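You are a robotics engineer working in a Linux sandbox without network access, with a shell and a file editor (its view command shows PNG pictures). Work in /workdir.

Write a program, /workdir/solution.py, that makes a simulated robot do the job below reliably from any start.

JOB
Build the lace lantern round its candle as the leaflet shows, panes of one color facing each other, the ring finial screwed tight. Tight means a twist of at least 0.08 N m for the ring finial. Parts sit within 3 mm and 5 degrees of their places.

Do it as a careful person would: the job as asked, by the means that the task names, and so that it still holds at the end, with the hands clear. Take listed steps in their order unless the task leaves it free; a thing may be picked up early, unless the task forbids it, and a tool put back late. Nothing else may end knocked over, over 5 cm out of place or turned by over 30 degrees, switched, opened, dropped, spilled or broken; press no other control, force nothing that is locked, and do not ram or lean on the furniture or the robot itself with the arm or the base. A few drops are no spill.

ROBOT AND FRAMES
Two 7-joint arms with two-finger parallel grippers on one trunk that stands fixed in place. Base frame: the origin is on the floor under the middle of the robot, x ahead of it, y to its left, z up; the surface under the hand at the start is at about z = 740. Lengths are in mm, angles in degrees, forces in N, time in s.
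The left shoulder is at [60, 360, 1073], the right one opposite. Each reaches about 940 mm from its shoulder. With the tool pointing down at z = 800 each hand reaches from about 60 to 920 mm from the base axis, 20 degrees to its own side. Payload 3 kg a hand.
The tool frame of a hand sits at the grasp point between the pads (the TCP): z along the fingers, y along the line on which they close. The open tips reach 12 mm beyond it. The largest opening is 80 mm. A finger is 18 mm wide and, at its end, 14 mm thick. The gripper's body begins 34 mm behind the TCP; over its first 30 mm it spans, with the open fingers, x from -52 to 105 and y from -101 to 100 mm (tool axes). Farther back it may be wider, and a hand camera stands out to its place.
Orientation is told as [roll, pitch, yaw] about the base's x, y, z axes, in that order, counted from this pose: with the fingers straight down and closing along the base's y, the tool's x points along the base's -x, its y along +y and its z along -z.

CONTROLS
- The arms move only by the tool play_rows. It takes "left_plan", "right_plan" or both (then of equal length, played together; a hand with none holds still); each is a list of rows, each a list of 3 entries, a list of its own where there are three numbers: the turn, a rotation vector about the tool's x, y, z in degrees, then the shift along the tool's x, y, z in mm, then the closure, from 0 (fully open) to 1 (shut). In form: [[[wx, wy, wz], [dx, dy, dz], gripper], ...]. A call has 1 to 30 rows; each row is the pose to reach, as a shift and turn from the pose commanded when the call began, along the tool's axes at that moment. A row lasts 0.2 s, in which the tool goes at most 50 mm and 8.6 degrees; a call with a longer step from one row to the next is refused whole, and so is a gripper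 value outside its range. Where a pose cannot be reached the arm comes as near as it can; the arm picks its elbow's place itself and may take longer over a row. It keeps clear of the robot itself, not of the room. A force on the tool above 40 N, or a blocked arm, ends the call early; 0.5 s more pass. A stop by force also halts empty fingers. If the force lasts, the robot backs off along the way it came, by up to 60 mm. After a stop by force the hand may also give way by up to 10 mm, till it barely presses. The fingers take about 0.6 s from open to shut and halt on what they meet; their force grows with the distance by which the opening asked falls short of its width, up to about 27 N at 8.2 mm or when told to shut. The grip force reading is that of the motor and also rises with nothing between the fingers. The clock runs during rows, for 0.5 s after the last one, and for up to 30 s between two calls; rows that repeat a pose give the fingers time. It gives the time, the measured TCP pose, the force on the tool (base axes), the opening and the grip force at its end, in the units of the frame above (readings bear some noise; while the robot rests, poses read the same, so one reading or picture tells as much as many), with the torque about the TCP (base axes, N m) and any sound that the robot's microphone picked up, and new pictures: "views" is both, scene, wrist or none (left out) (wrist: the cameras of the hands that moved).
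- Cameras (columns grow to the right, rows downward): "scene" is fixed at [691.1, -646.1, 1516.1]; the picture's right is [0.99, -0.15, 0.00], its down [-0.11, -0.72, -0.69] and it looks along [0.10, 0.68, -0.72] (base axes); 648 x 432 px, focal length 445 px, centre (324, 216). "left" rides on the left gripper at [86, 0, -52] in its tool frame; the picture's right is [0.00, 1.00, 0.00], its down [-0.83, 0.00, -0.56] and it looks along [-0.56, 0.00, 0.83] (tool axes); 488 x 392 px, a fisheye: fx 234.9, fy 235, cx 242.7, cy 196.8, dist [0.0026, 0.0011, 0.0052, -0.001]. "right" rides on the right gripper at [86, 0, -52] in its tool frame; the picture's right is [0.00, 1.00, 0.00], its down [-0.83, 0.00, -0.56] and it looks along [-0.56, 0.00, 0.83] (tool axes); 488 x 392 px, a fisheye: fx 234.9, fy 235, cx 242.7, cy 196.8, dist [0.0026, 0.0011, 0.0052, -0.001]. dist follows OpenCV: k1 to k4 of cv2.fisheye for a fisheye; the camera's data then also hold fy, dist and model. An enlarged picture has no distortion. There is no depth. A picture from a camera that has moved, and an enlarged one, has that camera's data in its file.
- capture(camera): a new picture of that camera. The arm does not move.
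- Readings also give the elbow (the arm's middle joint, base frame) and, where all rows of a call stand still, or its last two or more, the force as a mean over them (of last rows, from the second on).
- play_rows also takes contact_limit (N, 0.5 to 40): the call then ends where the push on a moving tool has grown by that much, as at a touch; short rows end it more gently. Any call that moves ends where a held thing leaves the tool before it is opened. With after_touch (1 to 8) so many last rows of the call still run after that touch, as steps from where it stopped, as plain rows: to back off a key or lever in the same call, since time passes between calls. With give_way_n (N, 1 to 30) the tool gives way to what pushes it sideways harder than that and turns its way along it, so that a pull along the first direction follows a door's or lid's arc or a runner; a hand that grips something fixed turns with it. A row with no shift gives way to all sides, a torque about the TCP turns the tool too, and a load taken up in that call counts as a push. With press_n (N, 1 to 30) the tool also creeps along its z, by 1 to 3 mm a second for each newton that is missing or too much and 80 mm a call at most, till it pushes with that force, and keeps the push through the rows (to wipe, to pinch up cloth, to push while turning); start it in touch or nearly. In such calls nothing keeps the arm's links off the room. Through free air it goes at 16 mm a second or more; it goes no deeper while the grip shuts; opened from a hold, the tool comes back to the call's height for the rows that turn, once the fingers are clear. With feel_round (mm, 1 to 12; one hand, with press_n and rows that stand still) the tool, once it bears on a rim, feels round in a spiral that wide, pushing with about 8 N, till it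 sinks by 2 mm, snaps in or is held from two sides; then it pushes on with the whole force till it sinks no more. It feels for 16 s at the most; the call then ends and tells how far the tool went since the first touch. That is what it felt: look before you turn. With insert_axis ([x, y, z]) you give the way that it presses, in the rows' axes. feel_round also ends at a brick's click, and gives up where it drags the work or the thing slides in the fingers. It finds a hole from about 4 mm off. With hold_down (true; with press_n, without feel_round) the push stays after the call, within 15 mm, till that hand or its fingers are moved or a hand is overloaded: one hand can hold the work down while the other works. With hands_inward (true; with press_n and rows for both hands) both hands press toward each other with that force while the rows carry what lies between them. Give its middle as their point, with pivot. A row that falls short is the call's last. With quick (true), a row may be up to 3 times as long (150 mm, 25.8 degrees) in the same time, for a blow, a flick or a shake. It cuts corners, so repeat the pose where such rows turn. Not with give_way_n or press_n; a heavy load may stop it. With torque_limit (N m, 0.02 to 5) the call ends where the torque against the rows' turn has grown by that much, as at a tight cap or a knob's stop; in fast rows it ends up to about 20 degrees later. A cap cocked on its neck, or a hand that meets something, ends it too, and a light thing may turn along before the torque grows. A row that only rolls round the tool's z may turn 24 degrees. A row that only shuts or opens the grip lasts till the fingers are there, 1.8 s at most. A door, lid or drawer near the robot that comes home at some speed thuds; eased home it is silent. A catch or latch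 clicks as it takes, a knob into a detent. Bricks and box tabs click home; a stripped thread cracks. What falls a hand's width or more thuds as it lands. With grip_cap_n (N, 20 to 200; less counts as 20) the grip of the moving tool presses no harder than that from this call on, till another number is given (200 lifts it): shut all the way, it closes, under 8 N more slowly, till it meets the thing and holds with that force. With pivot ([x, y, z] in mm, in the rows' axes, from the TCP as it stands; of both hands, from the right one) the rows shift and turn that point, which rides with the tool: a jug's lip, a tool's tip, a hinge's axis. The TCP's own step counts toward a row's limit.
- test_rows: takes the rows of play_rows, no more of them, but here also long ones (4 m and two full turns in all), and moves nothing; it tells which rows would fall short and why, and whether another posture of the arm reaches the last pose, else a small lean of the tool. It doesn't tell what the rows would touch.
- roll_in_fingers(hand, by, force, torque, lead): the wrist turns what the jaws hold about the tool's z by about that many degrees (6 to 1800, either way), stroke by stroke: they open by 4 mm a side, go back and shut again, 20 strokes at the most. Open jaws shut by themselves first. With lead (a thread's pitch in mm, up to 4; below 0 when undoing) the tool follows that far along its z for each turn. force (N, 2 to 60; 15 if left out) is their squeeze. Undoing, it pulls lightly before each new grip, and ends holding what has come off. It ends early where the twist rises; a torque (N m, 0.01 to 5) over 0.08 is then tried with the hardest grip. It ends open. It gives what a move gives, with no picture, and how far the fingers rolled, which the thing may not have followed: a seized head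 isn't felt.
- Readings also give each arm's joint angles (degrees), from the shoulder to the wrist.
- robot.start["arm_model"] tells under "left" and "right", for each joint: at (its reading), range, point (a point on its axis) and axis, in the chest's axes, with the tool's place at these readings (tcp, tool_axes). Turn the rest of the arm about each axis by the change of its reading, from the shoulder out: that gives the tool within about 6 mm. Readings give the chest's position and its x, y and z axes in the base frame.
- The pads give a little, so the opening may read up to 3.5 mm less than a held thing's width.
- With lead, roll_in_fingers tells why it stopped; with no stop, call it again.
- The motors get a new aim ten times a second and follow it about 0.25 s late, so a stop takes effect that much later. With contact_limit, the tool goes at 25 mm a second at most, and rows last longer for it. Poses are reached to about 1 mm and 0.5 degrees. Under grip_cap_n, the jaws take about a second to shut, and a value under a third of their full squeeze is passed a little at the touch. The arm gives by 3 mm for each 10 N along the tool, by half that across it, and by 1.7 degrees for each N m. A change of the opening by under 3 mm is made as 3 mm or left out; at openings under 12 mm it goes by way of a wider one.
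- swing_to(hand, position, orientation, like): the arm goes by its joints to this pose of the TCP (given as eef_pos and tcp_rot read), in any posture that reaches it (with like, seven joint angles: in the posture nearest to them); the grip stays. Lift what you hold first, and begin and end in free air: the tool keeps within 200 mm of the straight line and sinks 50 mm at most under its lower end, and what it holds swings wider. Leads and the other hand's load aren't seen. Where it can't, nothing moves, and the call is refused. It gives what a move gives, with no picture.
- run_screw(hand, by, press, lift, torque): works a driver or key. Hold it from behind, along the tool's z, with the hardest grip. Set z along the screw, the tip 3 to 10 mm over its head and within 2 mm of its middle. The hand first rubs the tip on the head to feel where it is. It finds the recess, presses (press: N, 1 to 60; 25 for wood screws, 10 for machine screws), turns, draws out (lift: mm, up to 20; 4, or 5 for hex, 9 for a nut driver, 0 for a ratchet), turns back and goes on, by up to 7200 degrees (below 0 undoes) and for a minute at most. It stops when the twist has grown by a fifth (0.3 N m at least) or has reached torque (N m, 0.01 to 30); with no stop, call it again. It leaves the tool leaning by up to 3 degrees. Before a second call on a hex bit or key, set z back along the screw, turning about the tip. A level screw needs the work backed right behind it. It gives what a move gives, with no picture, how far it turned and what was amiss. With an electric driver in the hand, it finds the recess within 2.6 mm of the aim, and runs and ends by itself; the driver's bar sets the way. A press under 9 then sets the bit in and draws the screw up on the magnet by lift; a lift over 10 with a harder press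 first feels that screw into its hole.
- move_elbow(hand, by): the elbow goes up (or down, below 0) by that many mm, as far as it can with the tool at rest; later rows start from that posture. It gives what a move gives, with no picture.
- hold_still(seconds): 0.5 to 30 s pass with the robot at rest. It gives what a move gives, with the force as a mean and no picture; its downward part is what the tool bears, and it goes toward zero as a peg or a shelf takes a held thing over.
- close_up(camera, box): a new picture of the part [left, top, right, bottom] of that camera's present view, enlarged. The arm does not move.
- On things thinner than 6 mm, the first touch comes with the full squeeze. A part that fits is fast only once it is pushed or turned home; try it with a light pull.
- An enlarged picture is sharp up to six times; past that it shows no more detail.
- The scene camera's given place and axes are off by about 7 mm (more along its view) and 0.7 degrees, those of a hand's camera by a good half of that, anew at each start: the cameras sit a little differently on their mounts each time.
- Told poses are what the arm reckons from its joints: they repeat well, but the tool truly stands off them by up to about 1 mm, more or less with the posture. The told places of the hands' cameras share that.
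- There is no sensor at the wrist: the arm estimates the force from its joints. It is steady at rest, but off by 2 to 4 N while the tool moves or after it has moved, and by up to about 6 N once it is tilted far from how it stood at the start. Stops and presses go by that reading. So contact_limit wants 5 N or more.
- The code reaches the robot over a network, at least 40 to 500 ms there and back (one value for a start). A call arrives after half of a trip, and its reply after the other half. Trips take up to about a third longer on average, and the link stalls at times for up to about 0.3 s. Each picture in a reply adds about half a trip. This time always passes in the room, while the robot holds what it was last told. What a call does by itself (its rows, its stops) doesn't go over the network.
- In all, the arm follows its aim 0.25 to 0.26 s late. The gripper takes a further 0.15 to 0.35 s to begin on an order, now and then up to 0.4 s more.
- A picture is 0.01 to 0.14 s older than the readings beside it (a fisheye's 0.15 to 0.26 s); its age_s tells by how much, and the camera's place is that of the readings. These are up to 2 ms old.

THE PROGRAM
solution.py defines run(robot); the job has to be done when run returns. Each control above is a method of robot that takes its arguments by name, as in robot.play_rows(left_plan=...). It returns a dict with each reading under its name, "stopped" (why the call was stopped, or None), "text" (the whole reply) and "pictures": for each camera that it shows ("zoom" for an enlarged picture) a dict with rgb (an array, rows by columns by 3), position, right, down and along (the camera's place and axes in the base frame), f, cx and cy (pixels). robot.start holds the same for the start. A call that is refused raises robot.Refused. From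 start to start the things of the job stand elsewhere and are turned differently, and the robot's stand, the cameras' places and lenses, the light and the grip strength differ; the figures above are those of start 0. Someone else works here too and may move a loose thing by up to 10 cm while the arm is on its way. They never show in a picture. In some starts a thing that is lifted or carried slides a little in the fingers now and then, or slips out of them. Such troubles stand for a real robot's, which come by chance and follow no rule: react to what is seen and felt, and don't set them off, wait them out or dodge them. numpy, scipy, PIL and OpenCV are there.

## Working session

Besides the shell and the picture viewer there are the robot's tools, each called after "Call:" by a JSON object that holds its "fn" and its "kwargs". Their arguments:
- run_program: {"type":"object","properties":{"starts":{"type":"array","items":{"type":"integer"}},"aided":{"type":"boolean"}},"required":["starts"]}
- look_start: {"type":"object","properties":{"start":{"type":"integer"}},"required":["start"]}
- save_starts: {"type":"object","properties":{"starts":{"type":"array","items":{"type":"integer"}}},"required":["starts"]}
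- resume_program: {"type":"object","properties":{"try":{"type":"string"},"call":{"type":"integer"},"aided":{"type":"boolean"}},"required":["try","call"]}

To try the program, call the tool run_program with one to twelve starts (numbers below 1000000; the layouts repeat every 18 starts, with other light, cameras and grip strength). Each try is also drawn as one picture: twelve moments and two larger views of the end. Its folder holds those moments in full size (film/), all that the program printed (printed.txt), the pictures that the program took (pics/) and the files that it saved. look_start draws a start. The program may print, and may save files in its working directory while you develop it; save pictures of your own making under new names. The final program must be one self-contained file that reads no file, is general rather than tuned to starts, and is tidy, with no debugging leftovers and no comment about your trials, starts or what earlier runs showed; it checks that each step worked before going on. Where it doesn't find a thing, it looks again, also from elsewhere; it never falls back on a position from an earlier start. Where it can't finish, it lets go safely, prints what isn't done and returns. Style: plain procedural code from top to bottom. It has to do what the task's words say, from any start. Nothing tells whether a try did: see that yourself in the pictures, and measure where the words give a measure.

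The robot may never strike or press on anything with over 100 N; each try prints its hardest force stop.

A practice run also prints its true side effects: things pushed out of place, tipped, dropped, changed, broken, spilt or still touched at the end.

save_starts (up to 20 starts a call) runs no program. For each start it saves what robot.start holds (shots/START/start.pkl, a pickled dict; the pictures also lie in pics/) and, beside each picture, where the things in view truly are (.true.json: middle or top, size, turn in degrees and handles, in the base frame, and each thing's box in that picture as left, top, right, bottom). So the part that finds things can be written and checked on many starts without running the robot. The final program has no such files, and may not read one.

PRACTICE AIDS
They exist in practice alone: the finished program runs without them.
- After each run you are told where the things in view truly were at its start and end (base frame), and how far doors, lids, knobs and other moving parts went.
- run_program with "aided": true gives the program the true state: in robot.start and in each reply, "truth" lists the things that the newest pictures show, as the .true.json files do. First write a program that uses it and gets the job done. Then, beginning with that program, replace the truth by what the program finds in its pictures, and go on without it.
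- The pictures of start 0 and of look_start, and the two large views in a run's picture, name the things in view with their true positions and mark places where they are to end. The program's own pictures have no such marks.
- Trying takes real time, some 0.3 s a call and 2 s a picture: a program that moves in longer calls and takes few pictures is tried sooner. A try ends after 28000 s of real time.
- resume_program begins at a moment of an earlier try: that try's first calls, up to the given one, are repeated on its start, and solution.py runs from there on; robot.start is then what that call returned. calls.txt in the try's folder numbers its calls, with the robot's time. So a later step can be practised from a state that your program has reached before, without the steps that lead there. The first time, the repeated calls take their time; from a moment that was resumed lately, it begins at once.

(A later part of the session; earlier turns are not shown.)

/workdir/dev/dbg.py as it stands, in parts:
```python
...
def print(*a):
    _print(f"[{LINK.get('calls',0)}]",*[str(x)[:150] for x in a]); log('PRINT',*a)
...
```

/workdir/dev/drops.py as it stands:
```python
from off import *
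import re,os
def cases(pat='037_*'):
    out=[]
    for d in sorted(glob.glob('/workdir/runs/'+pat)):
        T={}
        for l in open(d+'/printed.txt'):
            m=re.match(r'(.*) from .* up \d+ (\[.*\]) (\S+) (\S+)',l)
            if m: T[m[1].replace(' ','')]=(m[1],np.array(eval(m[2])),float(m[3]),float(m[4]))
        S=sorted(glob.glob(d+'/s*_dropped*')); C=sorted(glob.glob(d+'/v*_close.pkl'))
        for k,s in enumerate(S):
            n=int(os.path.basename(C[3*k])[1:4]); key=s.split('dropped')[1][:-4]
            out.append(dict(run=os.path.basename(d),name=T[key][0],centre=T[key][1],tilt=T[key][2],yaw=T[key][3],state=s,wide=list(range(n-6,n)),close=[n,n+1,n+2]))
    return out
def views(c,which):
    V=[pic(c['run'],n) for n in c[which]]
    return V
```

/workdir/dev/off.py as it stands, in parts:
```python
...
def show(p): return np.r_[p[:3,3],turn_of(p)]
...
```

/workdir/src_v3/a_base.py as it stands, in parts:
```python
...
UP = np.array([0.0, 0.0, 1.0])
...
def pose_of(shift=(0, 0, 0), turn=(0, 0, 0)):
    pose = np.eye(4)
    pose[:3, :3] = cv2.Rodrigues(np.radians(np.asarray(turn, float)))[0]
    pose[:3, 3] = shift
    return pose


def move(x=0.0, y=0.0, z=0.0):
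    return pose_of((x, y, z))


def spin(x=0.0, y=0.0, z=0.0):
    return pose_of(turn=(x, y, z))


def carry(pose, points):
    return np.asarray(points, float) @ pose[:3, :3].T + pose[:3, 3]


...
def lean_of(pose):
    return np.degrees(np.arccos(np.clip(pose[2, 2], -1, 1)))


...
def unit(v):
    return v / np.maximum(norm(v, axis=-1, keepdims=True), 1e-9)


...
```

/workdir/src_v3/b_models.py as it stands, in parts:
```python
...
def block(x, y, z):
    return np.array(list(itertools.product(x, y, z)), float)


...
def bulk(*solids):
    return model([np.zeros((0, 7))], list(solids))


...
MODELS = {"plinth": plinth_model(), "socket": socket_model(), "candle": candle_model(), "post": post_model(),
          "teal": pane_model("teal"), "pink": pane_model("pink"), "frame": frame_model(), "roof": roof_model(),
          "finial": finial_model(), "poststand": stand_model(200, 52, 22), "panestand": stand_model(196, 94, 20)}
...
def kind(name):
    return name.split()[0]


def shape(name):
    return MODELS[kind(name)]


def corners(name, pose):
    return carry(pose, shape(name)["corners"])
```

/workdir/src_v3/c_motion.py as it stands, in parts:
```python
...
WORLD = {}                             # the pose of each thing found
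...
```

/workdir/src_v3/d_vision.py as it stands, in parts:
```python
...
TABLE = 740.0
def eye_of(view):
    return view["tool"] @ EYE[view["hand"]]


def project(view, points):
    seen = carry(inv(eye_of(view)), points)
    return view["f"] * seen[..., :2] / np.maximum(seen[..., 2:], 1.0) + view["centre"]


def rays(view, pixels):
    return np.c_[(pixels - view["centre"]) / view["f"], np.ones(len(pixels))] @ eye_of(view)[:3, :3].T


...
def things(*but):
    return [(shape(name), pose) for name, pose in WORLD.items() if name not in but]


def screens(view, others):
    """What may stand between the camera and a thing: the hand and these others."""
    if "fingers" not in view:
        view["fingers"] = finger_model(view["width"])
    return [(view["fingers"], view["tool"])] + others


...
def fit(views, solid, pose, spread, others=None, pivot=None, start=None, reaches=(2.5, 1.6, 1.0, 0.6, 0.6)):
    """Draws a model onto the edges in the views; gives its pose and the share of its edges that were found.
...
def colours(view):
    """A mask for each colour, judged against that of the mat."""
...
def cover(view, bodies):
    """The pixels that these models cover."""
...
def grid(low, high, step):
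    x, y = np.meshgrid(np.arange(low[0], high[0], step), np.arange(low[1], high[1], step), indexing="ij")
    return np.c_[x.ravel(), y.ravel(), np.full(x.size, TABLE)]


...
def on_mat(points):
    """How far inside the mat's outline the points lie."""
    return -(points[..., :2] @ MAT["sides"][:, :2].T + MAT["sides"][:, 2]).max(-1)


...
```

View /tmp/a.png

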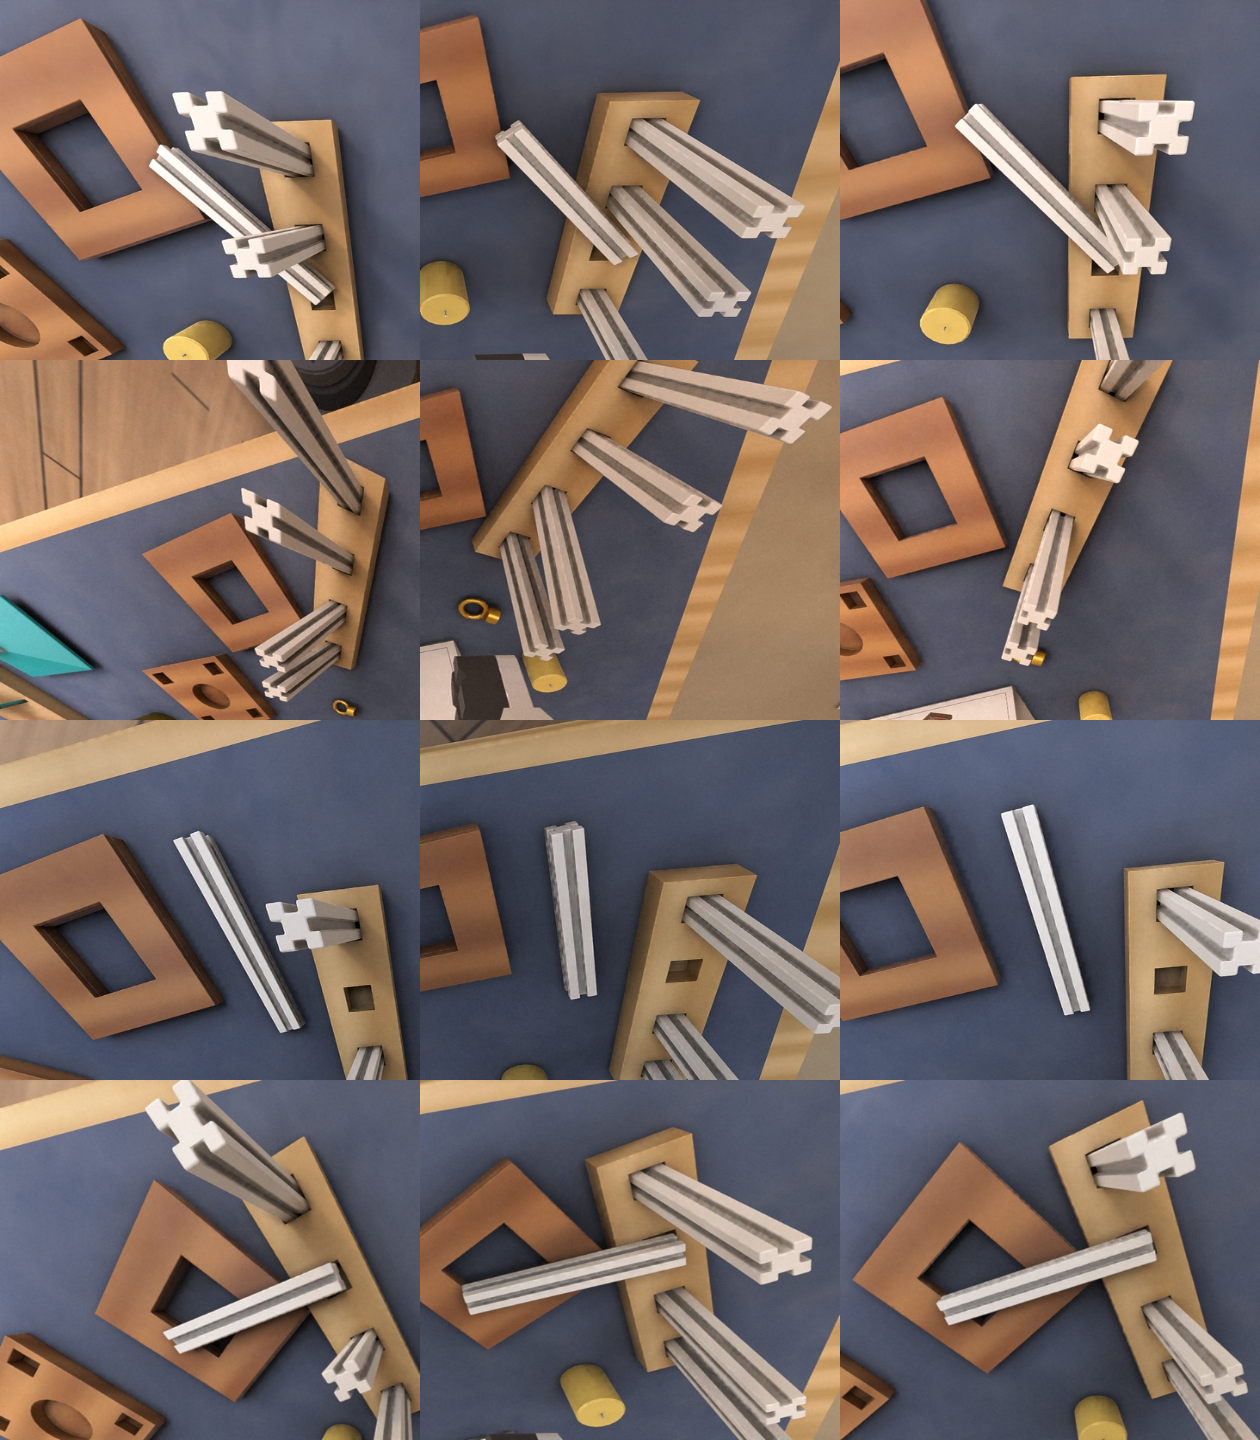

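```bash
cd /workdir; cat > /tmp/x.py <<'E'
from drops import *
C=[c for c in cases() if c['name'][:2] in('te','pi') and c['tilt']>10]
ims=[]
for c in C:
    for v in views(c,'close'): ims.append(cv2.resize(v['image'][:,:,::-1].astype('u1'),(300,280)))
cv2.imwrite('/tmp/a.png',np.vstack([np.hstack(ims[i:i+6]) for i in range(0,18,6)]))
E
dev/py /tmp/x.py
```

```text
(no output)
```

View /tmp/a.png

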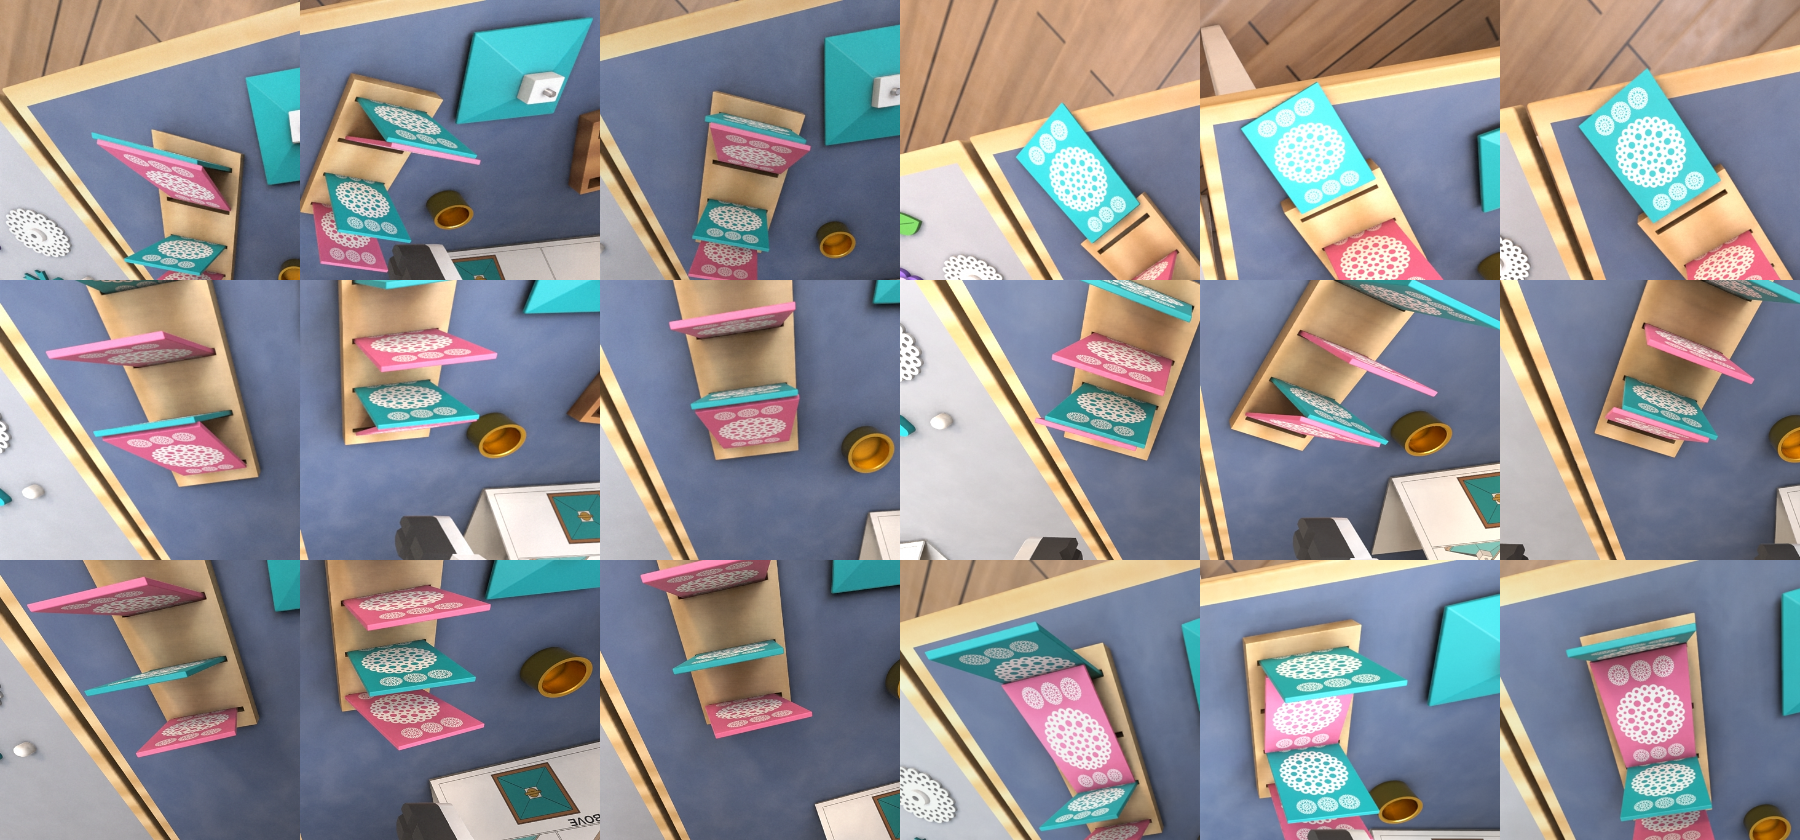

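```bash
cd /workdir; cat > /tmp/x.py <<'E'
from drops import *
c=[c for c in cases() if c['run'].endswith('57') and c['name'][:2]=='te'][0]
V=views(c,'close'); name=c['name']; old=WORLD[name]
print(c['centre'],c['tilt'],c['yaw'],show(old))
best=None
ax=unit((c['centre']-old[:3,3])*[1,1,0])
for dy in range(-30,31,5):
    p=move(*c['centre'])@spin(z=np.degrees(np.arctan2(ax[1],ax[0]))+dy)@spin(y=101)@move(z=-54.5)
    q,s=fit(V,shape(name),p,(5,5,5,5,5,5),things(name),reaches=(6,4,2.5,1.6,1,.6))
    if not best or s>best[1]: best=q,s
q,s=best; print(s,show(q),corners(name,q).mean(0))
ims=[]
Y,Z=np.meshgrid(np.arange(-45,45,.2),np.arange(118,-9,-.2))
for v in V:
    px=project(v,carry(q,np.dstack([np.full(Y.shape,-2.),Y,Z]).reshape(-1,3))).reshape(*Y.shape,2).astype('f4')
    ims.append(cv2.remap(v['image'],px,None,cv2.INTER_CUBIC)[:,:,::-1].clip(0,255).astype('u1'))
cv2.imwrite('/tmp/a.png',np.hstack(ims))
E
dev/py /tmp/x.py
```

```text
[ 688. -487.  753.] 101.0 -53.0 [ 743.97 -448.81  743.92    0.85   -2.39   35.99]Traceback (most recent call last):
  File "/tmp/x.py", line 9, in <module>
    q,s=fit(V,shape(name),p,(5,5,5,5,5,5),things(name),reaches=(6,4,2.5,1.6,1,.6))
                                          ~~~~~~^^^^^^
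  File "/workdir/src/d_vision.py", line 40, in things
    return [(shape(name), pose) for name, pose in WORLD.items() if name not in but]
             ~~~~~^^^^^^
  File "/workdir/src/b_models.py", line 165, in shape
    return MODELS[kind(name)]
           ~~~~~~^^^^^^^^^^^^
KeyError: 'junkpost'
```

View /tmp/a.png

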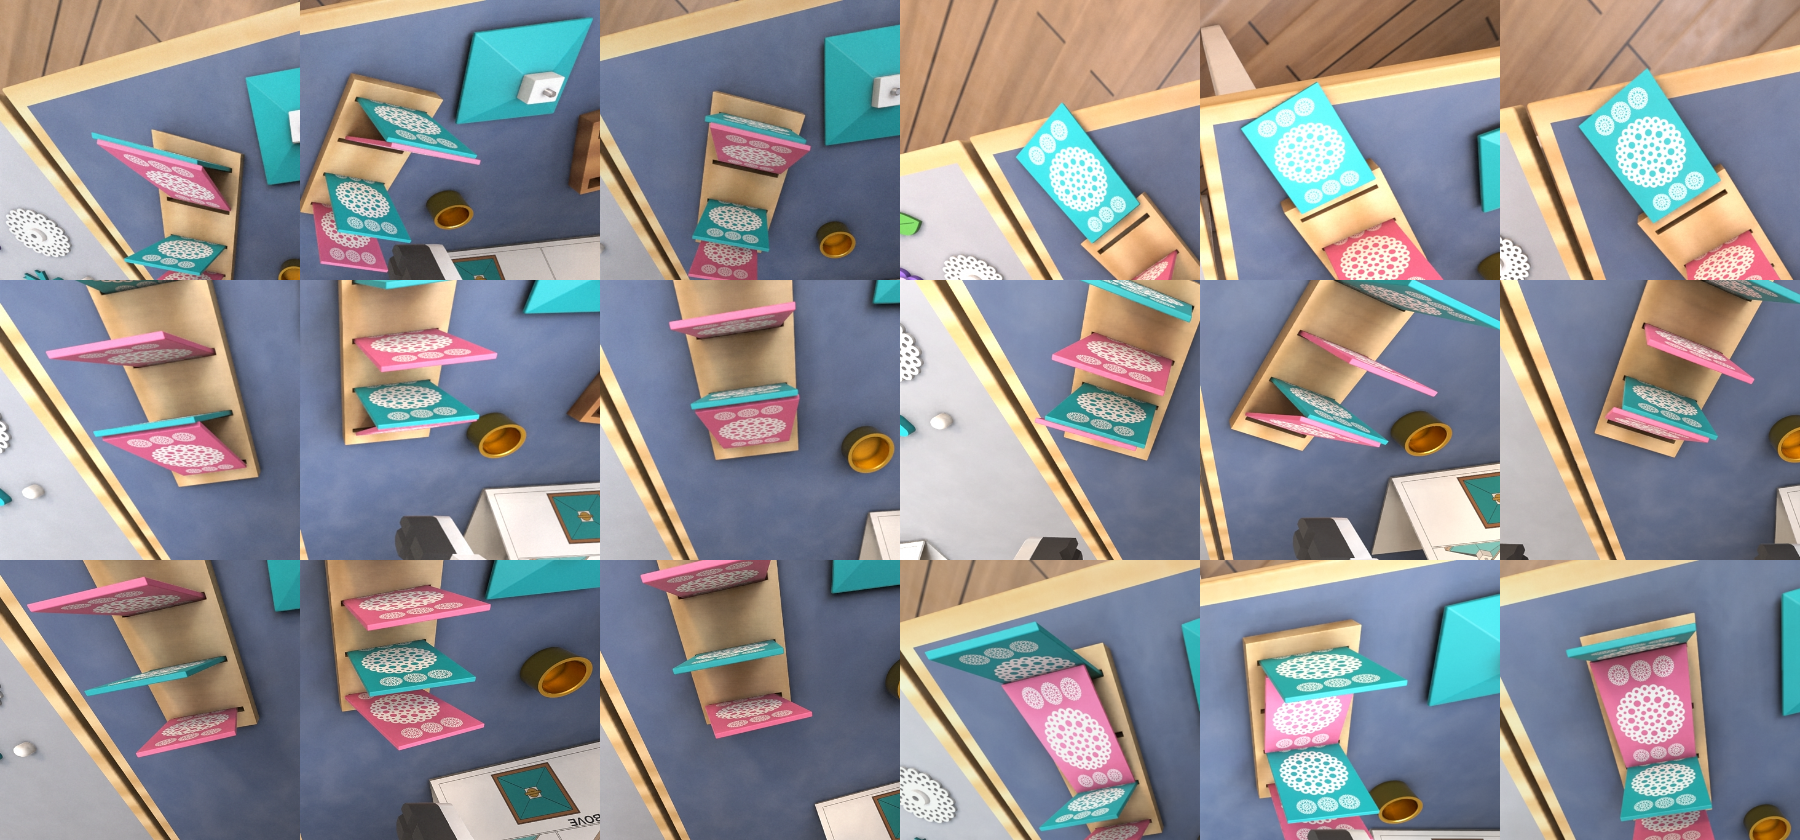

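```bash
cd /workdir; cat >> dev/drops.py <<'E'
for _k in ('post','teal','pink','candle','socket'): MODELS['junk'+_k]=bulk(block((-25,25),(-25,25),(-9,9)))
E
dev/py /tmp/x.py
```

```text
[ 688. -487.  753.] 101.0 -53.0 [ 743.97 -448.81  743.92    0.85   -2.39   35.99]
0.8034934497816594 [ 731.15 -453.47  762.37  117.53   38.9   -96.52] [ 688.25 -485.37  751.78]
```

View /tmp/a.png

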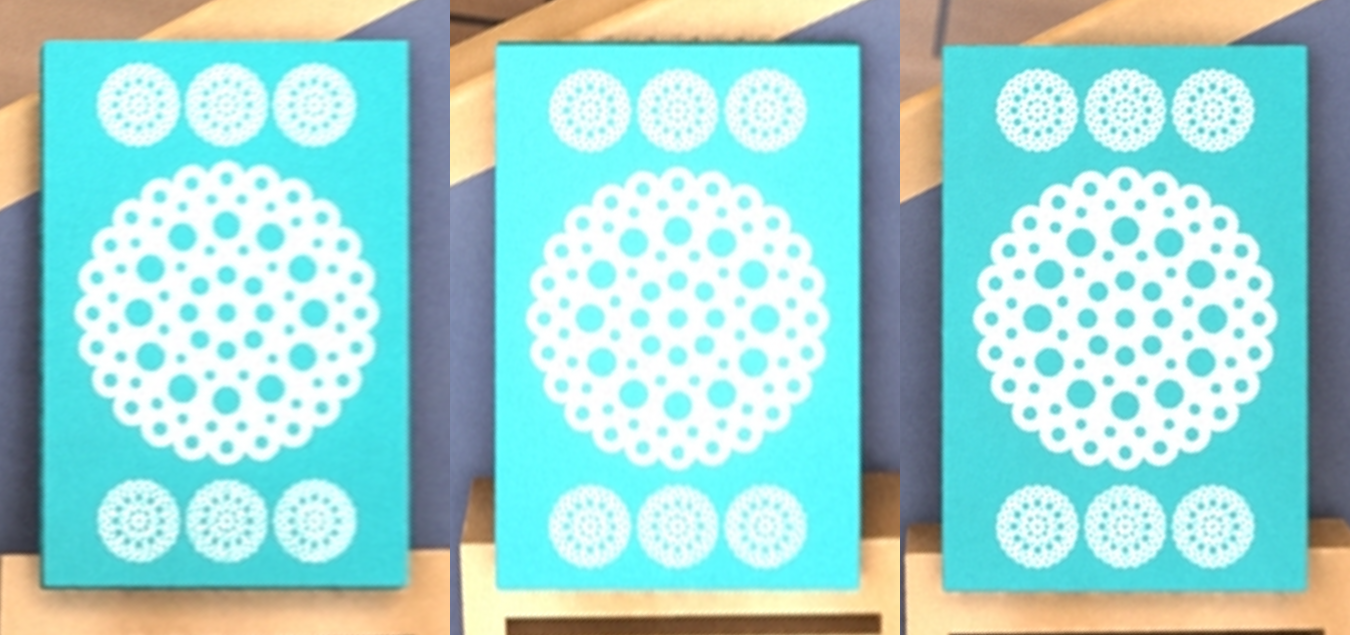

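```bash
cd /workdir; cat > dev/h1.py <<'E'
from drops import *
def evidence(view, name):
    """For each pixel: 1 where a part's colour shows unexplained, 0 where the part could be hidden, else -1."""
    colour = shape(name)["colour"]
    tall = [(solid, pose) for solid, pose in things(name) if carry(pose, solid["corners"])[:, 2].max() > TABLE + 26]
    alike = [(solid, pose) for solid, pose in tall if colour in ("white", solid.get("colour")) or solid is MODELS.get("lantern")]
    grown = np.ones((3, 3), np.uint8)
    explained = cv2.dilate(cover(view, screens(view, alike)).astype(np.uint8), grown, iterations=2) > 0
    own = cv2.dilate(colours(view)[colour].astype(np.uint8), grown) > 0
    signs = np.where(own & ~explained, 1, np.where(explained | cover(view, tall), 0, -1))
    return np.pad(cv2.GaussianBlur(signs.astype(np.float32), (0, 0), 1)[1:-1, 1:-1], 1)

def support(views, maps, points):
    total = 0
    for view, signs in zip(views, maps):
        at = (project(view, points) + 0.5).astype(int).clip(0, np.array(signs.shape[::-1]) - 1)
        total = total + signs[at[..., 1], at[..., 0]]
    return np.where(points[..., 2] > TABLE - 2, total / len(views), -1)

def carve(views, name, near=None):
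    rng, maps = np.random.default_rng(0), [evidence(view, name) for view in views]
    middle = shape(name)["corners"].mean(0)
    points = rng.permutation(shape(name)["edges"][:, :3])[:60] - middle
    cells = (grid((400, -800), (1100, 800), 7)[:, None] + np.arange(4, 230, 7)[:, None] * UP).reshape(-1, 3)
    cells = cells[(on_mat(cells) > -15) & ((norm(cells - near, axis=1) < 100) if near is not None else True)]
    cells = cells[np.argsort(-support(views, maps, cells))[:300]]
    turns = Rotation.random(15000, random_state=rng)
    places = rng.choice(cells, len(turns)) - turns.apply(rng.choice(points, len(turns)))
    for step in np.geomspace(10, 1, 14):
        worth = support(views, maps, points @ turns.as_matrix().transpose(0, 2, 1) + places[:, None]).mean(1)
        best = np.argsort(-worth)[:int(25 * step)]
        picks = np.r_[best, rng.choice(best, 2500)]
        noise = rng.normal(0, step, (len(picks), 6)) * (np.arange(len(picks)) >= len(best))[:, None] * rng.random((len(picks),1))
        turns, places = Rotation.from_rotvec(noise[:, 3:]*1.5, degrees=True) * turns[picks], places[picks] + noise[:, :3]
    return pose_of(places[0], turns[0].as_rotvec(degrees=True)) @ move(*-middle), worth.max()
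if __name__=='__main__':
  for c in cases():
    if len(sys.argv)>1 and c['name'][:2] not in sys.argv[1]: continue
    W=views(c,'wide'); K=views(c,'close'); name=c['name']; t=time.time()
    p,w=carve(W,name); m=corners(name,p).mean(0); t1=time.time()-t
    q,w2=carve(K,name,m); m2=corners(name,q).mean(0)
    f=lambda p:min(lean_of(p),180-lean_of(p))
    print(c['run'][-2:],name,'tilt',c['tilt'],'| wide',round(w,2),(m-c['centre']).round(),round(f(p)),'| close',round(w2,2),(m2-c['centre']).round(),round(f(q)),round(t1,1))
E
dev/py dev/h1.py 2>&1 | tail -40
```

```text
python3.13: can't open file '/workdir/dev/dev/h1.py': [Errno 2] No such file or directory
```

```bash
cd /workdir; dev/py h1.py 2>&1 | tail -40
```

```text
54 post 2 tilt 92.0 | wide 0.58 [-1.  2. -4.] 88 | close 0.93 [ 0.  1. -8.] 87 1.3
54 pink 1 tilt 29.0 | wide 0.34 [-2. -2.  2.] 30 | close 0.8 [ 1. -1. -3.] 29 1.0
54 candle tilt 0.0 | wide 0.75 [-1.  1.  8.] 11 | close 0.91 [1. 1. 6.] 3 1.0
55 post 1 tilt 17.0 | wide 0.48 [-2. -2.  1.] 14 | close 0.74 [-1. -0. -4.] 13 1.0
55 teal 1 tilt 5.0 | wide 0.55 [221. 193.   1.] 56 | close 0.36 [188. 210.  -1.] 47 1.0
55 candle tilt 0.0 | wide 0.53 [-4.  0.  8.] 13 | close 0.94 [-4. -0.  8.] 10 1.2
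56 post 1 tilt 90.0 | wide 0.72 [1. 0. 0.] 90 | close 1.0 [ 1.  1. -1.] 90 1.1
56 pink 1 tilt 1.0 | wide 0.38 [-4. -4. 14.] 13 | close 0.71 [20.  7. -3.] 26 1.0
56 candle tilt 0.0 | wide 0.77 [ 0. -0.  7.] 6 | close 0.92 [ 0. -1.  6.] 3 1.1
57 post 1 tilt 92.0 | wide 0.76 [-0.  2. -3.] 89 | close 0.99 [-0. -0. -3.] 87 1.2
57 teal 0 tilt 101.0 | wide 0.54 [329. 268.  48.] 60 | close 0.0 [258. 319.  72.] 52 1.1
57 candle tilt 0.0 | wide 0.73 [-2.  2.  8.] 9 | close 0.91 [-0.  1.  6.] 2 1.1
58 post 1 tilt 103.0 | wide 0.63 [-2.  2.  1.] 76 | close 0.93 [-0. -0. -3.] 77 1.1
58 pink 1 tilt 35.0 | wide 0.34 [-0. -4. -5.] 34 | close 0.83 [-1.  2. -3.] 32 1.2
58 socket tilt 0.0 | wide 0.94 [-53. 177.  -2.] 0 | close 0.66 [-52. 104.   8.] 87 1.1
59 post 3 tilt 102.0 | wide 0.67 [ 371. -750.   28.] 52 | close 0.0 [ 264. -716.   40.] 69 1.1
59 pink 0 tilt 29.0 | wide 0.15 [151. 511.  56.] 53 | close 0.0 [111. 515.  37.] 85 1.0
60 post 3 tilt 100.0 | wide 0.6 [-1. -1. -1.] 77 | close 0.99 [-0. -0. -2.] 79 1.2
60 pink 0 tilt 5.0 | wide 0.32 [ 1. -2. 28.] 49 | close 0.73 [ 4. -1.  1.] 25 1.0
60 candle tilt 0.0 | wide 0.44 [-175.  -33.   10.] 45 | close 0.47 [-83. -37.   9.] 23 1.0
61 post 0 tilt 102.0 | wide 0.6 [-4. -9. 13.] 62 | close 0.97 [ 0. -0. -2.] 78 1.0
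61 pink 0 tilt 14.0 | wide 0.44 [ 1. -2.  2.] 21 | close 0.76 [ 15.  11. -12.] 24 1.1
61 socket tilt 0.0 | wide 1.0 [-42. 113.  -1.] 2 | close 1.0 [-66.  68.  13.] 87 1.0
62 post 0 tilt 92.0 | wide 0.64 [ 0.  0. -5.] 78 | close 0.99 [-2. -0. -4.] 84 1.0
62 pink 1 tilt 4.0 | wide 0.44 [-2.  0. 15.] 3 | close 0.76 [ 1.  1. -5.] 1 1.1
62 socket tilt 0.0 | wide 0.98 [-40. 136.  -2.] 0 | close 0.63 [-31. 109.   9.] 82 1.0
63 post 2 tilt 103.0 | wide 0.69 [ 2. -6.  7.] 69 | close 0.92 [-0. -2.  2.] 73 1.1
63 pink 1 tilt 72.0 | wide 0.42 [-0. -3.  8.] 48 | close 0.81 [ 1. -0. -2.] 70 1.2
63 socket tilt 0.0 | wide 1.0 [-95. 229.  -2.] 0 | close 0.0 [-48. 209.  71.] 71 1.0
```

```bash
cd /workdir; cat > dev/h1.py <<'E'
from drops import *
def evidence(view, name):
    """For each pixel: 1 where a part's colour shows unexplained, 0 where the part could be hidden, else -1."""
    own = colours(view)[shape(name)["colour"]]
    explained, screened = cover(view, screens(view, [])), False
    for other in set(WORLD) - {name}:
        inside = cover(view, [(shape(other), WORLD[other])])
        if other in ("lantern", "leaflet") or own[inside].sum() > 0.3 * inside.sum() * (shape(name)["colour"] != "white" or kind(other) not in ("roof","teal","pink")) and kind(other) != {"teal":"pink","pink":"teal"}.get(kind(name)):
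            explained |= inside
        if corners(other, WORLD[other])[:, 2].max() > TABLE + 26:
            screened |= inside
    explained = cv2.dilate(explained.astype(np.uint8), np.ones((5, 5))) > 0
    return np.where(explained, 0, np.where(own, 1, screened - 1.0)).astype(np.float32)

def support(views, maps, points):
    total = 0
    for view, signs in zip(views, maps):
        at = (project(view, points) + 0.5).astype(int).clip(0, np.array(signs.shape[::-1]) - 1)
        total = total + signs[at[..., 1], at[..., 0]]
    return np.where(points[..., 2] > TABLE - 2, total / len(views), -1)

def struck(half, turns, places, eyes, sights):
    """The share of these rays that meets a box in each of its poses."""
    starts, slopes = (eyes - places[:, None]) @ turns, sights @ turns + 1e-9
    return ((-starts / slopes - half / abs(slopes)).max(2) < (-starts / slopes + half / abs(slopes)).min(2)).mean(1)

def carve(views, name, near=None):
    rng, signs = np.random.default_rng(0), [evidence(view, name) for view in views]
    maps = [np.pad(cv2.GaussianBlur(cv2.dilate(s, np.ones((3, 3))), (0, 0), 1)[1:-1, 1:-1], 1) for s in signs]
    low, high = np.percentile(shape(name)["corners"], (0, 100), axis=0)
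    middle = (low + high) / 2
    points = rng.permutation(shape(name)["edges"][:, :3])[:60] - middle
    cells = (grid((400, -800), (1100, 800), 7)[:, None] + np.arange(4, 230, 7)[:, None] * UP).reshape(-1, 3)
    cells = cells[(on_mat(cells) > -15) & ((norm(cells - near, axis=1) < 100) if near is not None else True)]
    cells = cells[np.argsort(-support(views, maps, cells))[:300]]
    turns = Rotation.random(15000, random_state=rng)
    places = rng.choice(cells, len(turns)) - turns.apply(rng.choice(points, len(turns)))
    for k,step in enumerate(np.geomspace(10, 1.5, 16)):
        worth = support(views, maps, points @ turns.as_matrix().transpose(0, 2, 1) + places[:, None]).mean(1)
        if k:
            worth += struck(high - middle, turns.as_matrix(), places, eyes, sights)*LAM
        best = np.argsort(-worth)[:int(25 * step)]
        if not k:
            E,S=[],[]
            for view, s in zip(views, signs):
                px = np.argwhere(s > 0)[:, ::-1]
                d = unit(rays(view, px)); e = eye_of(view)[:3, 3]
                d = rng.permutation(d[norm(np.cross(d, places[best[0]] - e), axis=1) < 90])[:240//len(views)]
                S.append(d); E.append(np.tile(e, (len(d), 1)))
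            eyes, sights = np.vstack(E), np.vstack(S)
        picks = np.r_[best, rng.choice(best, 2500)]
        noise = rng.normal(0, step, (len(picks), 6)) * (np.arange(len(picks)) >= len(best))[:, None] * rng.random((len(picks),1))
        turns, places = Rotation.from_rotvec(noise[:, 3:]*1.5, degrees=True) * turns[picks], places[picks] + noise[:, :3]
    return pose_of(places[0], turns[0].as_rotvec(degrees=True)) @ move(*-middle), worth.max()
LAM=.7
if __name__=='__main__':
  for c in cases():
    if len(sys.argv)>1 and c['name'][:2] not in sys.argv[1]: continue
    W=views(c,'wide'); K=views(c,'close'); name=c['name']; t=time.time()
    p,w=carve(W,name); m=corners(name,p).mean(0); t1=time.time()-t
    q,w2=carve(K,name,m); m2=corners(name,q).mean(0)
    f=lambda p:min(lean_of(p),180-lean_of(p))
    print(c['run'][-2:],name,'tilt',c['tilt'],'| wide',round(w,2),(m-c['centre']).round(),round(f(p)),'| close',round(w2,2),(m2-c['centre']).round(),round(f(q)),round(t1,1))
E
dev/py h1.py 2>&1 | tail -40
```

```text
/workdir/dev/h1.py:25: RuntimeWarning: Mean of empty slice.
  return ((-starts / slopes - half / abs(slopes)).max(2) < (-starts / slopes + half / abs(slopes)).min(2)).mean(1)
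numpy/_core/_methods.py:136: RuntimeWarning: invalid value encountered in divide
  ret = um.true_divide(
54 post 2 tilt 92.0 | wide 0.87 [ 4. -3. -9.] 88 | close 1.15 [-22.  -9.  27.] 40 2.2
54 pink 1 tilt 29.0 | wide 1.02 [-2. -3.  4.] 30 | close 1.5 [-1. -0.  1.] 28 2.0
54 candle tilt 0.0 | wide 1.44 [1. 2. 7.] 6 | close 1.56 [1. 1. 6.] 2 2.4
55 post 1 tilt 17.0 | wide 0.69 [415. 101.  29.] 85 | close 0.57 [246.  30. -65.] 85 2.2
55 teal 1 tilt 5.0 | wide 0.91 [-3. -3.  9.] 8 | close 1.05 [-3. -2. 15.] 7 1.7
55 candle tilt 0.0 | wide 1.24 [-2. -1.  7.] 8 | close 1.63 [-3. -0.  8.] 8 2.0
56 post 1 tilt 90.0 | wide 1.26 [ 1. -0.  2.] 90 | close 1.57 [ 0.  1. -1.] 89 2.4
56 pink 1 tilt 1.0 | wide 1.01 [-2. -5. 10.] 8 | close 1.4 [ 0. -1.  4.] 2 1.8
56 candle tilt 0.0 | wide 1.46 [-0. -0.  7.] 5 | close 1.62 [ 0. -0.  7.] 2 2.4
57 post 1 tilt 92.0 | wide 1.14 [-2.  2.  2.] 85 | close 1.3 [-1.  0. -1.] 86 2.2
57 teal 0 tilt 101.0 | wide 0.99 [-2.  1. -0.] 78 | close 1.58 [ 1.  1. -1.] 79 1.8
57 candle tilt 0.0 | wide 1.38 [-2.  3.  8.] 7 | close 1.41 [-1.  1.  6.] 3 2.2
58 post 1 tilt 103.0 | wide 1.0 [-1.  0.  0.] 74 | close 1.39 [-0. -0. -3.] 78 1.9
58 pink 1 tilt 35.0 | wide 0.99 [  6.   0. -16.] 33 | close 1.43 [-2.  2. -1.] 33 1.7
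58 socket tilt 0.0 | wide 0.68 [-59. 623.   2.] 6 | close nan [-119.  569.   60.] 52 2.0
59 post 3 tilt 102.0 | wide 0.79 [ 356. -740.   32.] 83 | close nan [ 267. -697.   59.] 36 2.1
59 pink 0 tilt 29.0 | wide 0.7 [-1.  2.  2.] 29 | close 1.28 [ 1.  1. -6.] 28 1.9
60 post 3 tilt 100.0 | wide 0.89 [-1. -2.  5.] 76 | close 1.12 [-1. -0. -1.] 79 2.1
60 pink 0 tilt 5.0 | wide 0.97 [ 1. -3.  7.] 10 | close 1.39 [-1.  1.  7.] 10 2.0
60 candle tilt 0.0 | wide 1.07 [-3. -0. 10.] 8 | close 1.32 [-1. -0.  6.] 4 2.1
61 post 0 tilt 102.0 | wide 1.1 [-0.  2.  5.] 75 | close 1.4 [ 0. -2. -6.] 85 2.1
61 pink 0 tilt 14.0 | wide 1.08 [-0. -0.  5.] 18 | close 1.33 [0. 1. 0.] 13 2.1
61 socket tilt 0.0 | wide 1.43 [ 2. -1.  1.] 7 | close 1.55 [0. 1. 1.] 6 2.5
62 post 0 tilt 92.0 | wide 1.0 [-0. -1. -1.] 86 | close 1.24 [-2. -0. -5.] 90 2.0
62 pink 1 tilt 4.0 | wide 1.05 [-2.  0. 12.] 2 | close 1.36 [1. 1. 2.] 2 2.0
62 socket tilt 0.0 | wide 1.37 [-1. -2.  2.] 9 | close 1.53 [ 3. -1.  1.] 9 2.2
63 post 2 tilt 103.0 | wide 1.18 [ 2. -5.  2.] 76 | close 1.38 [ 0. -1. -2.] 78 2.3
63 pink 1 tilt 72.0 | wide 1.07 [ 1. -2. -1.] 71 | close 0.99 [-1. -1.  1.] 72 1.7
63 socket tilt 0.0 | wide 0.62 [-371.  565.    8.] 76 | close nan [-374.  526.   47.] 22 1.9
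```

```bash
cd /workdir; cat > /tmp/x.py <<'E'
from h1 import *
C=cases(); ims=[]
for run,pre,w,idx in (('54','po','close',(0,1,2)),('55','po','wide',(0,2,4)),('59','po','wide',(0,1,5))):
    c=[c for c in C if c['run'][-2:]==run and c['name'][:2]==pre][0]; V=views(c,w)
    for i in idx:
        v=V[i]; s=evidence(v,c['name']); im=v['image'][:,:,::-1].copy()
        im[s>0]=(0,255,0); im[s<0]*=.45
        ims.append(cv2.resize(im.astype('u1'),(520,420)))
cv2.imwrite('/tmp/a.png',np.vstack([np.hstack(ims[i:i+3]) for i in range(0,9,3)]))
E
dev/py /tmp/x.py
```

```text
(no output)
```

View /tmp/a.png

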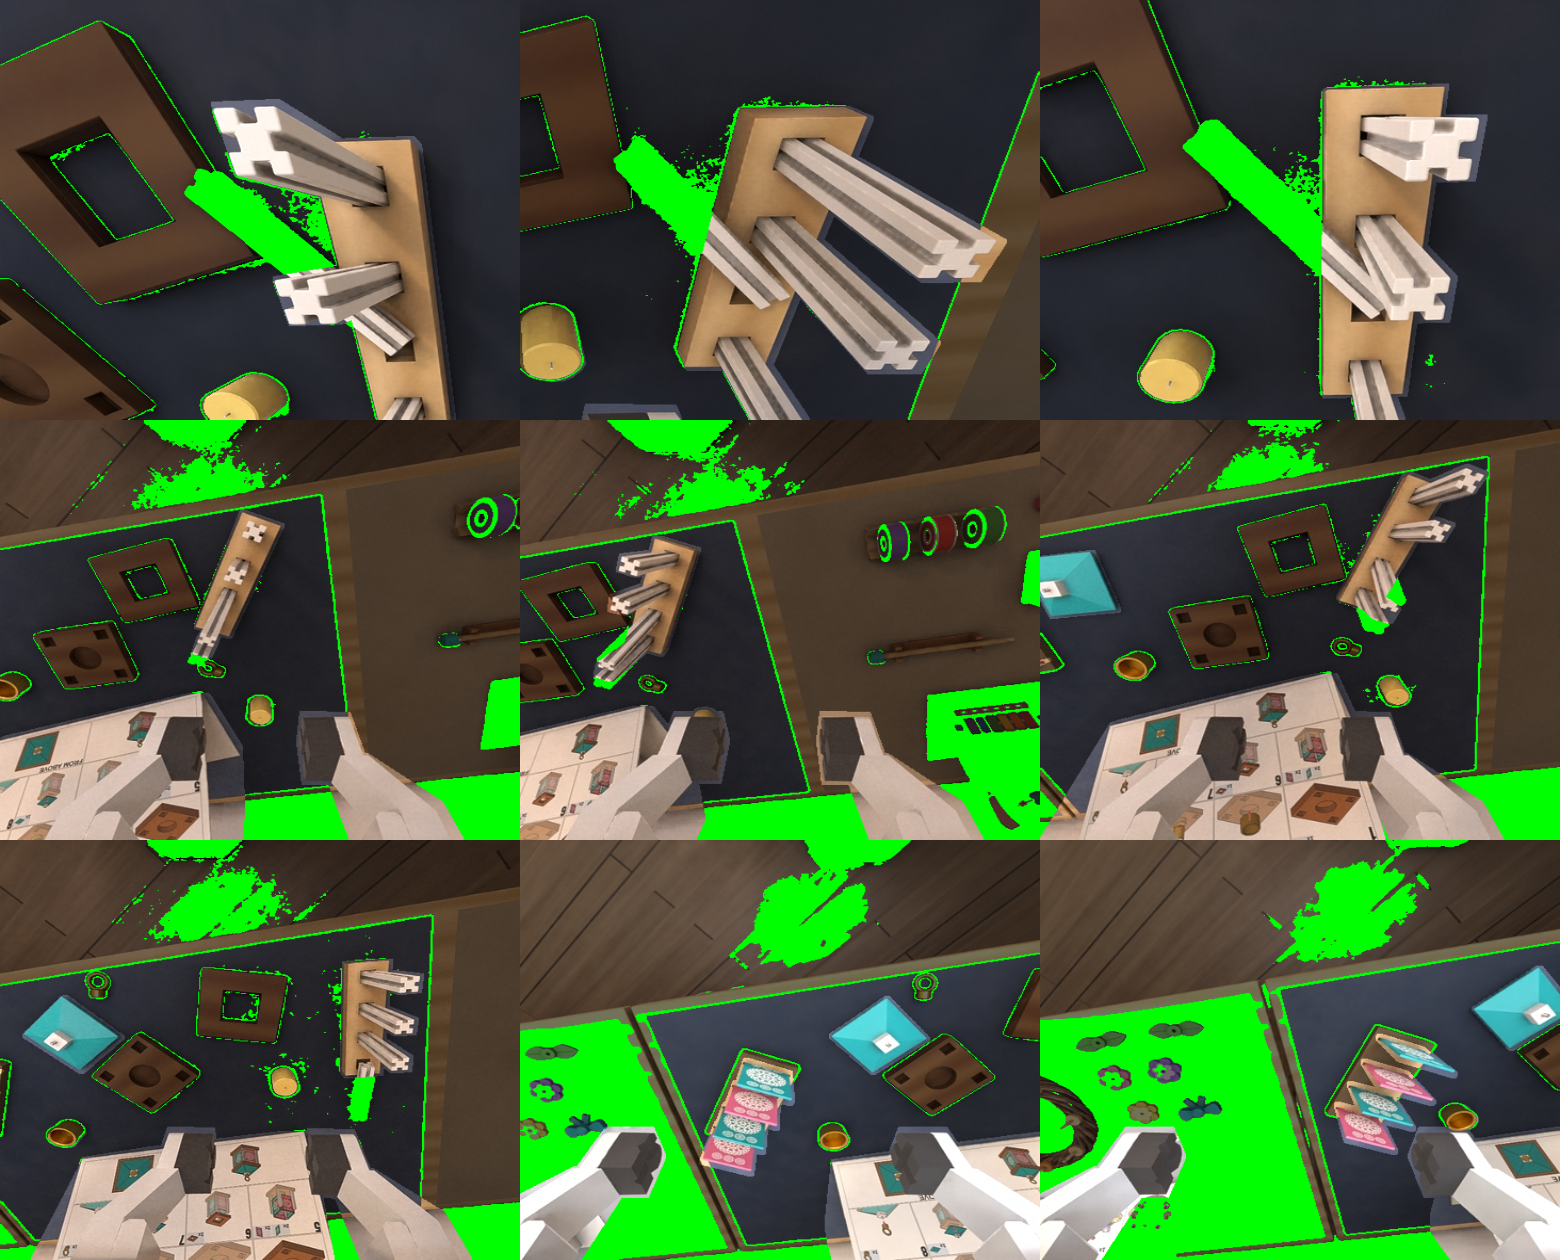

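```bash
cd /workdir; python3 - <<'E'
s=open('dev/h1.py').read()
i=s.index('def evidence'); j=s.index('def support')
s=s[:i]+'''def evidence(view, name):
    """For each pixel: 1 where a part's colour shows unexplained, -1 where the part plainly is not, else 0."""
    colour, light = shape(name)["colour"], view["image"].sum(2)
    tall = [(solid, pose) for solid, pose in things(name) if carry(pose, solid["corners"])[:, 2].max() > TABLE + 26]
    alike = things(name) if colour not in ("white", "teal", "pink") else [
        (solid, pose) for solid, pose in tall if colour == "white" or solid.get("colour") not in {"teal", "pink"} - {colour} or solid is MODELS.get("lantern")]
    own = colours(view)[colour]
    if colour == "white":
        own = own & (light > np.median(light[colours(view)["mat"]]))
    own = cv2.morphologyEx(own.astype(np.uint8), cv2.MORPH_OPEN, np.ones((3, 3))) > 0
    explained = cv2.dilate(cover(view, screens(view, alike)).astype(np.uint8), np.ones((5, 5))) > 0
    sights, eye = rays(view, np.argwhere(own)[:, ::-1]), eye_of(view)[:3, 3]
    explained[own] |= (colour not in ("teal", "pink")) & (on_mat(eye + sights * (TABLE - eye[2]) / sights[:, 2:]) < 5)
    return np.where(explained, 0, np.where(own, 1, cover(view, tall) - 1.0)).astype(np.float32)

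'''+s[j:]
s=s.replace(".min(2)).mean(1)",".min(2)).sum(1) / (len(sights) + 1)")
open('dev/h1.py','w').write(s)
E
dev/py h1.py 2>&1 | tail -40
```

```text
54 post 2 tilt 92.0 | wide 1.25 [ 1.  1. -1.] 90 | close 1.53 [ 0.  1. -1.] 90 2.4
54 pink 1 tilt 29.0 | wide 0.92 [-0. -2. -0.] 30 | close 1.48 [-1. -1.  1.] 28 2.1
54 candle tilt 0.0 | wide 1.44 [0. 1. 7.] 6 | close 1.61 [1. 1. 6.] 3 2.2
55 post 1 tilt 17.0 | wide 0.87 [-1. -2.  2.] 14 | close 1.1 [-2.  1. -5.] 11 2.3
55 teal 1 tilt 5.0 | wide 0.82 [-4. -3. 21.] 6 | close 1.06 [-1. -0.  4.] 7 1.8
55 candle tilt 0.0 | wide 1.24 [-2. -1.  7.] 9 | close 1.63 [-3. -0.  7.] 8 2.2
56 post 1 tilt 90.0 | wide 1.3 [-0. -1.  5.] 86 | close 1.55 [1. 0. 1.] 88 2.3
56 pink 1 tilt 1.0 | wide 1.01 [-4. -2. 11.] 6 | close 1.39 [ 0. -1.  4.] 2 1.8
56 candle tilt 0.0 | wide 1.47 [-1. -2.  8.] 8 | close 1.61 [ 0. -1.  6.] 2 2.3
57 post 1 tilt 92.0 | wide 1.43 [-1.  1. -2.] 88 | close 1.65 [-0. -0. -1.] 87 2.3
57 teal 0 tilt 101.0 | wide 0.98 [-1.  1.  0.] 78 | close 1.57 [ 0.  1. -1.] 79 1.8
57 candle tilt 0.0 | wide 1.36 [-9. -3. 17.] 15 | close 1.61 [-1.  1.  6.] 3 2.3
58 post 1 tilt 103.0 | wide 1.15 [-1.  2. -1.] 76 | close 1.33 [ 0. -1. -3.] 78 2.1
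58 pink 1 tilt 35.0 | wide 0.92 [-3. -0. -4.] 35 | close 1.4 [-1.  2. -3.] 34 1.9
58 socket tilt 0.0 | wide 1.13 [-0.  1.  0.] 5 | close 1.46 [-6. -0. 10.] 39 2.1
59 post 3 tilt 102.0 | wide 1.21 [ 1. -2.  0.] 78 | close 1.56 [-1. -1. -2.] 77 2.1
59 pink 0 tilt 29.0 | wide 0.66 [-10.   1.  16.] 33 | close 1.27 [ 2.  2. -7.] 29 1.8
60 post 3 tilt 100.0 | wide 1.18 [-1. -3. -0.] 75 | close 1.56 [-0. -1. -2.] 79 2.0
60 pink 0 tilt 5.0 | wide 0.97 [ 2. -1.  8.] 11 | close 1.37 [-1.  1.  8.] 9 1.9
60 candle tilt 0.0 | wide 1.07 [-1.  1. 10.] 33 | close 1.6 [-1. -1.  6.] 4 1.8
61 post 0 tilt 102.0 | wide 1.23 [-1. -2.  1.] 74 | close 1.63 [-0. -0. -3.] 78 2.0
61 pink 0 tilt 14.0 | wide 1.04 [-0.  0.  5.] 18 | close 1.38 [0. 1. 0.] 14 2.1
61 socket tilt 0.0 | wide 1.41 [0. 1. 1.] 7 | close 1.58 [ 4. -1.  2.] 12 2.3
62 post 0 tilt 92.0 | wide 1.3 [-1. -0. -3.] 90 | close 1.64 [-3. -0. -1.] 87 2.0
62 pink 1 tilt 4.0 | wide 1.04 [-2.  0. 14.] 2 | close 1.34 [1. 1. 2.] 2 2.0
62 socket tilt 0.0 | wide 1.42 [ 0. -2.  2.] 11 | close 1.59 [ 3. -1.  1.] 8 2.2
63 post 2 tilt 103.0 | wide 1.35 [-0. -2.  5.] 75 | close 1.56 [-2. -2. -0.] 76 2.3
63 pink 1 tilt 72.0 | wide 1.04 [-0. -2. -1.] 72 | close 1.49 [ 0. -0. -1.] 72 1.8
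63 socket tilt 0.0 | wide 1.14 [-0. -0.  3.] 11 | close 1.54 [ 4. -2.  3.] 14 2.1
```

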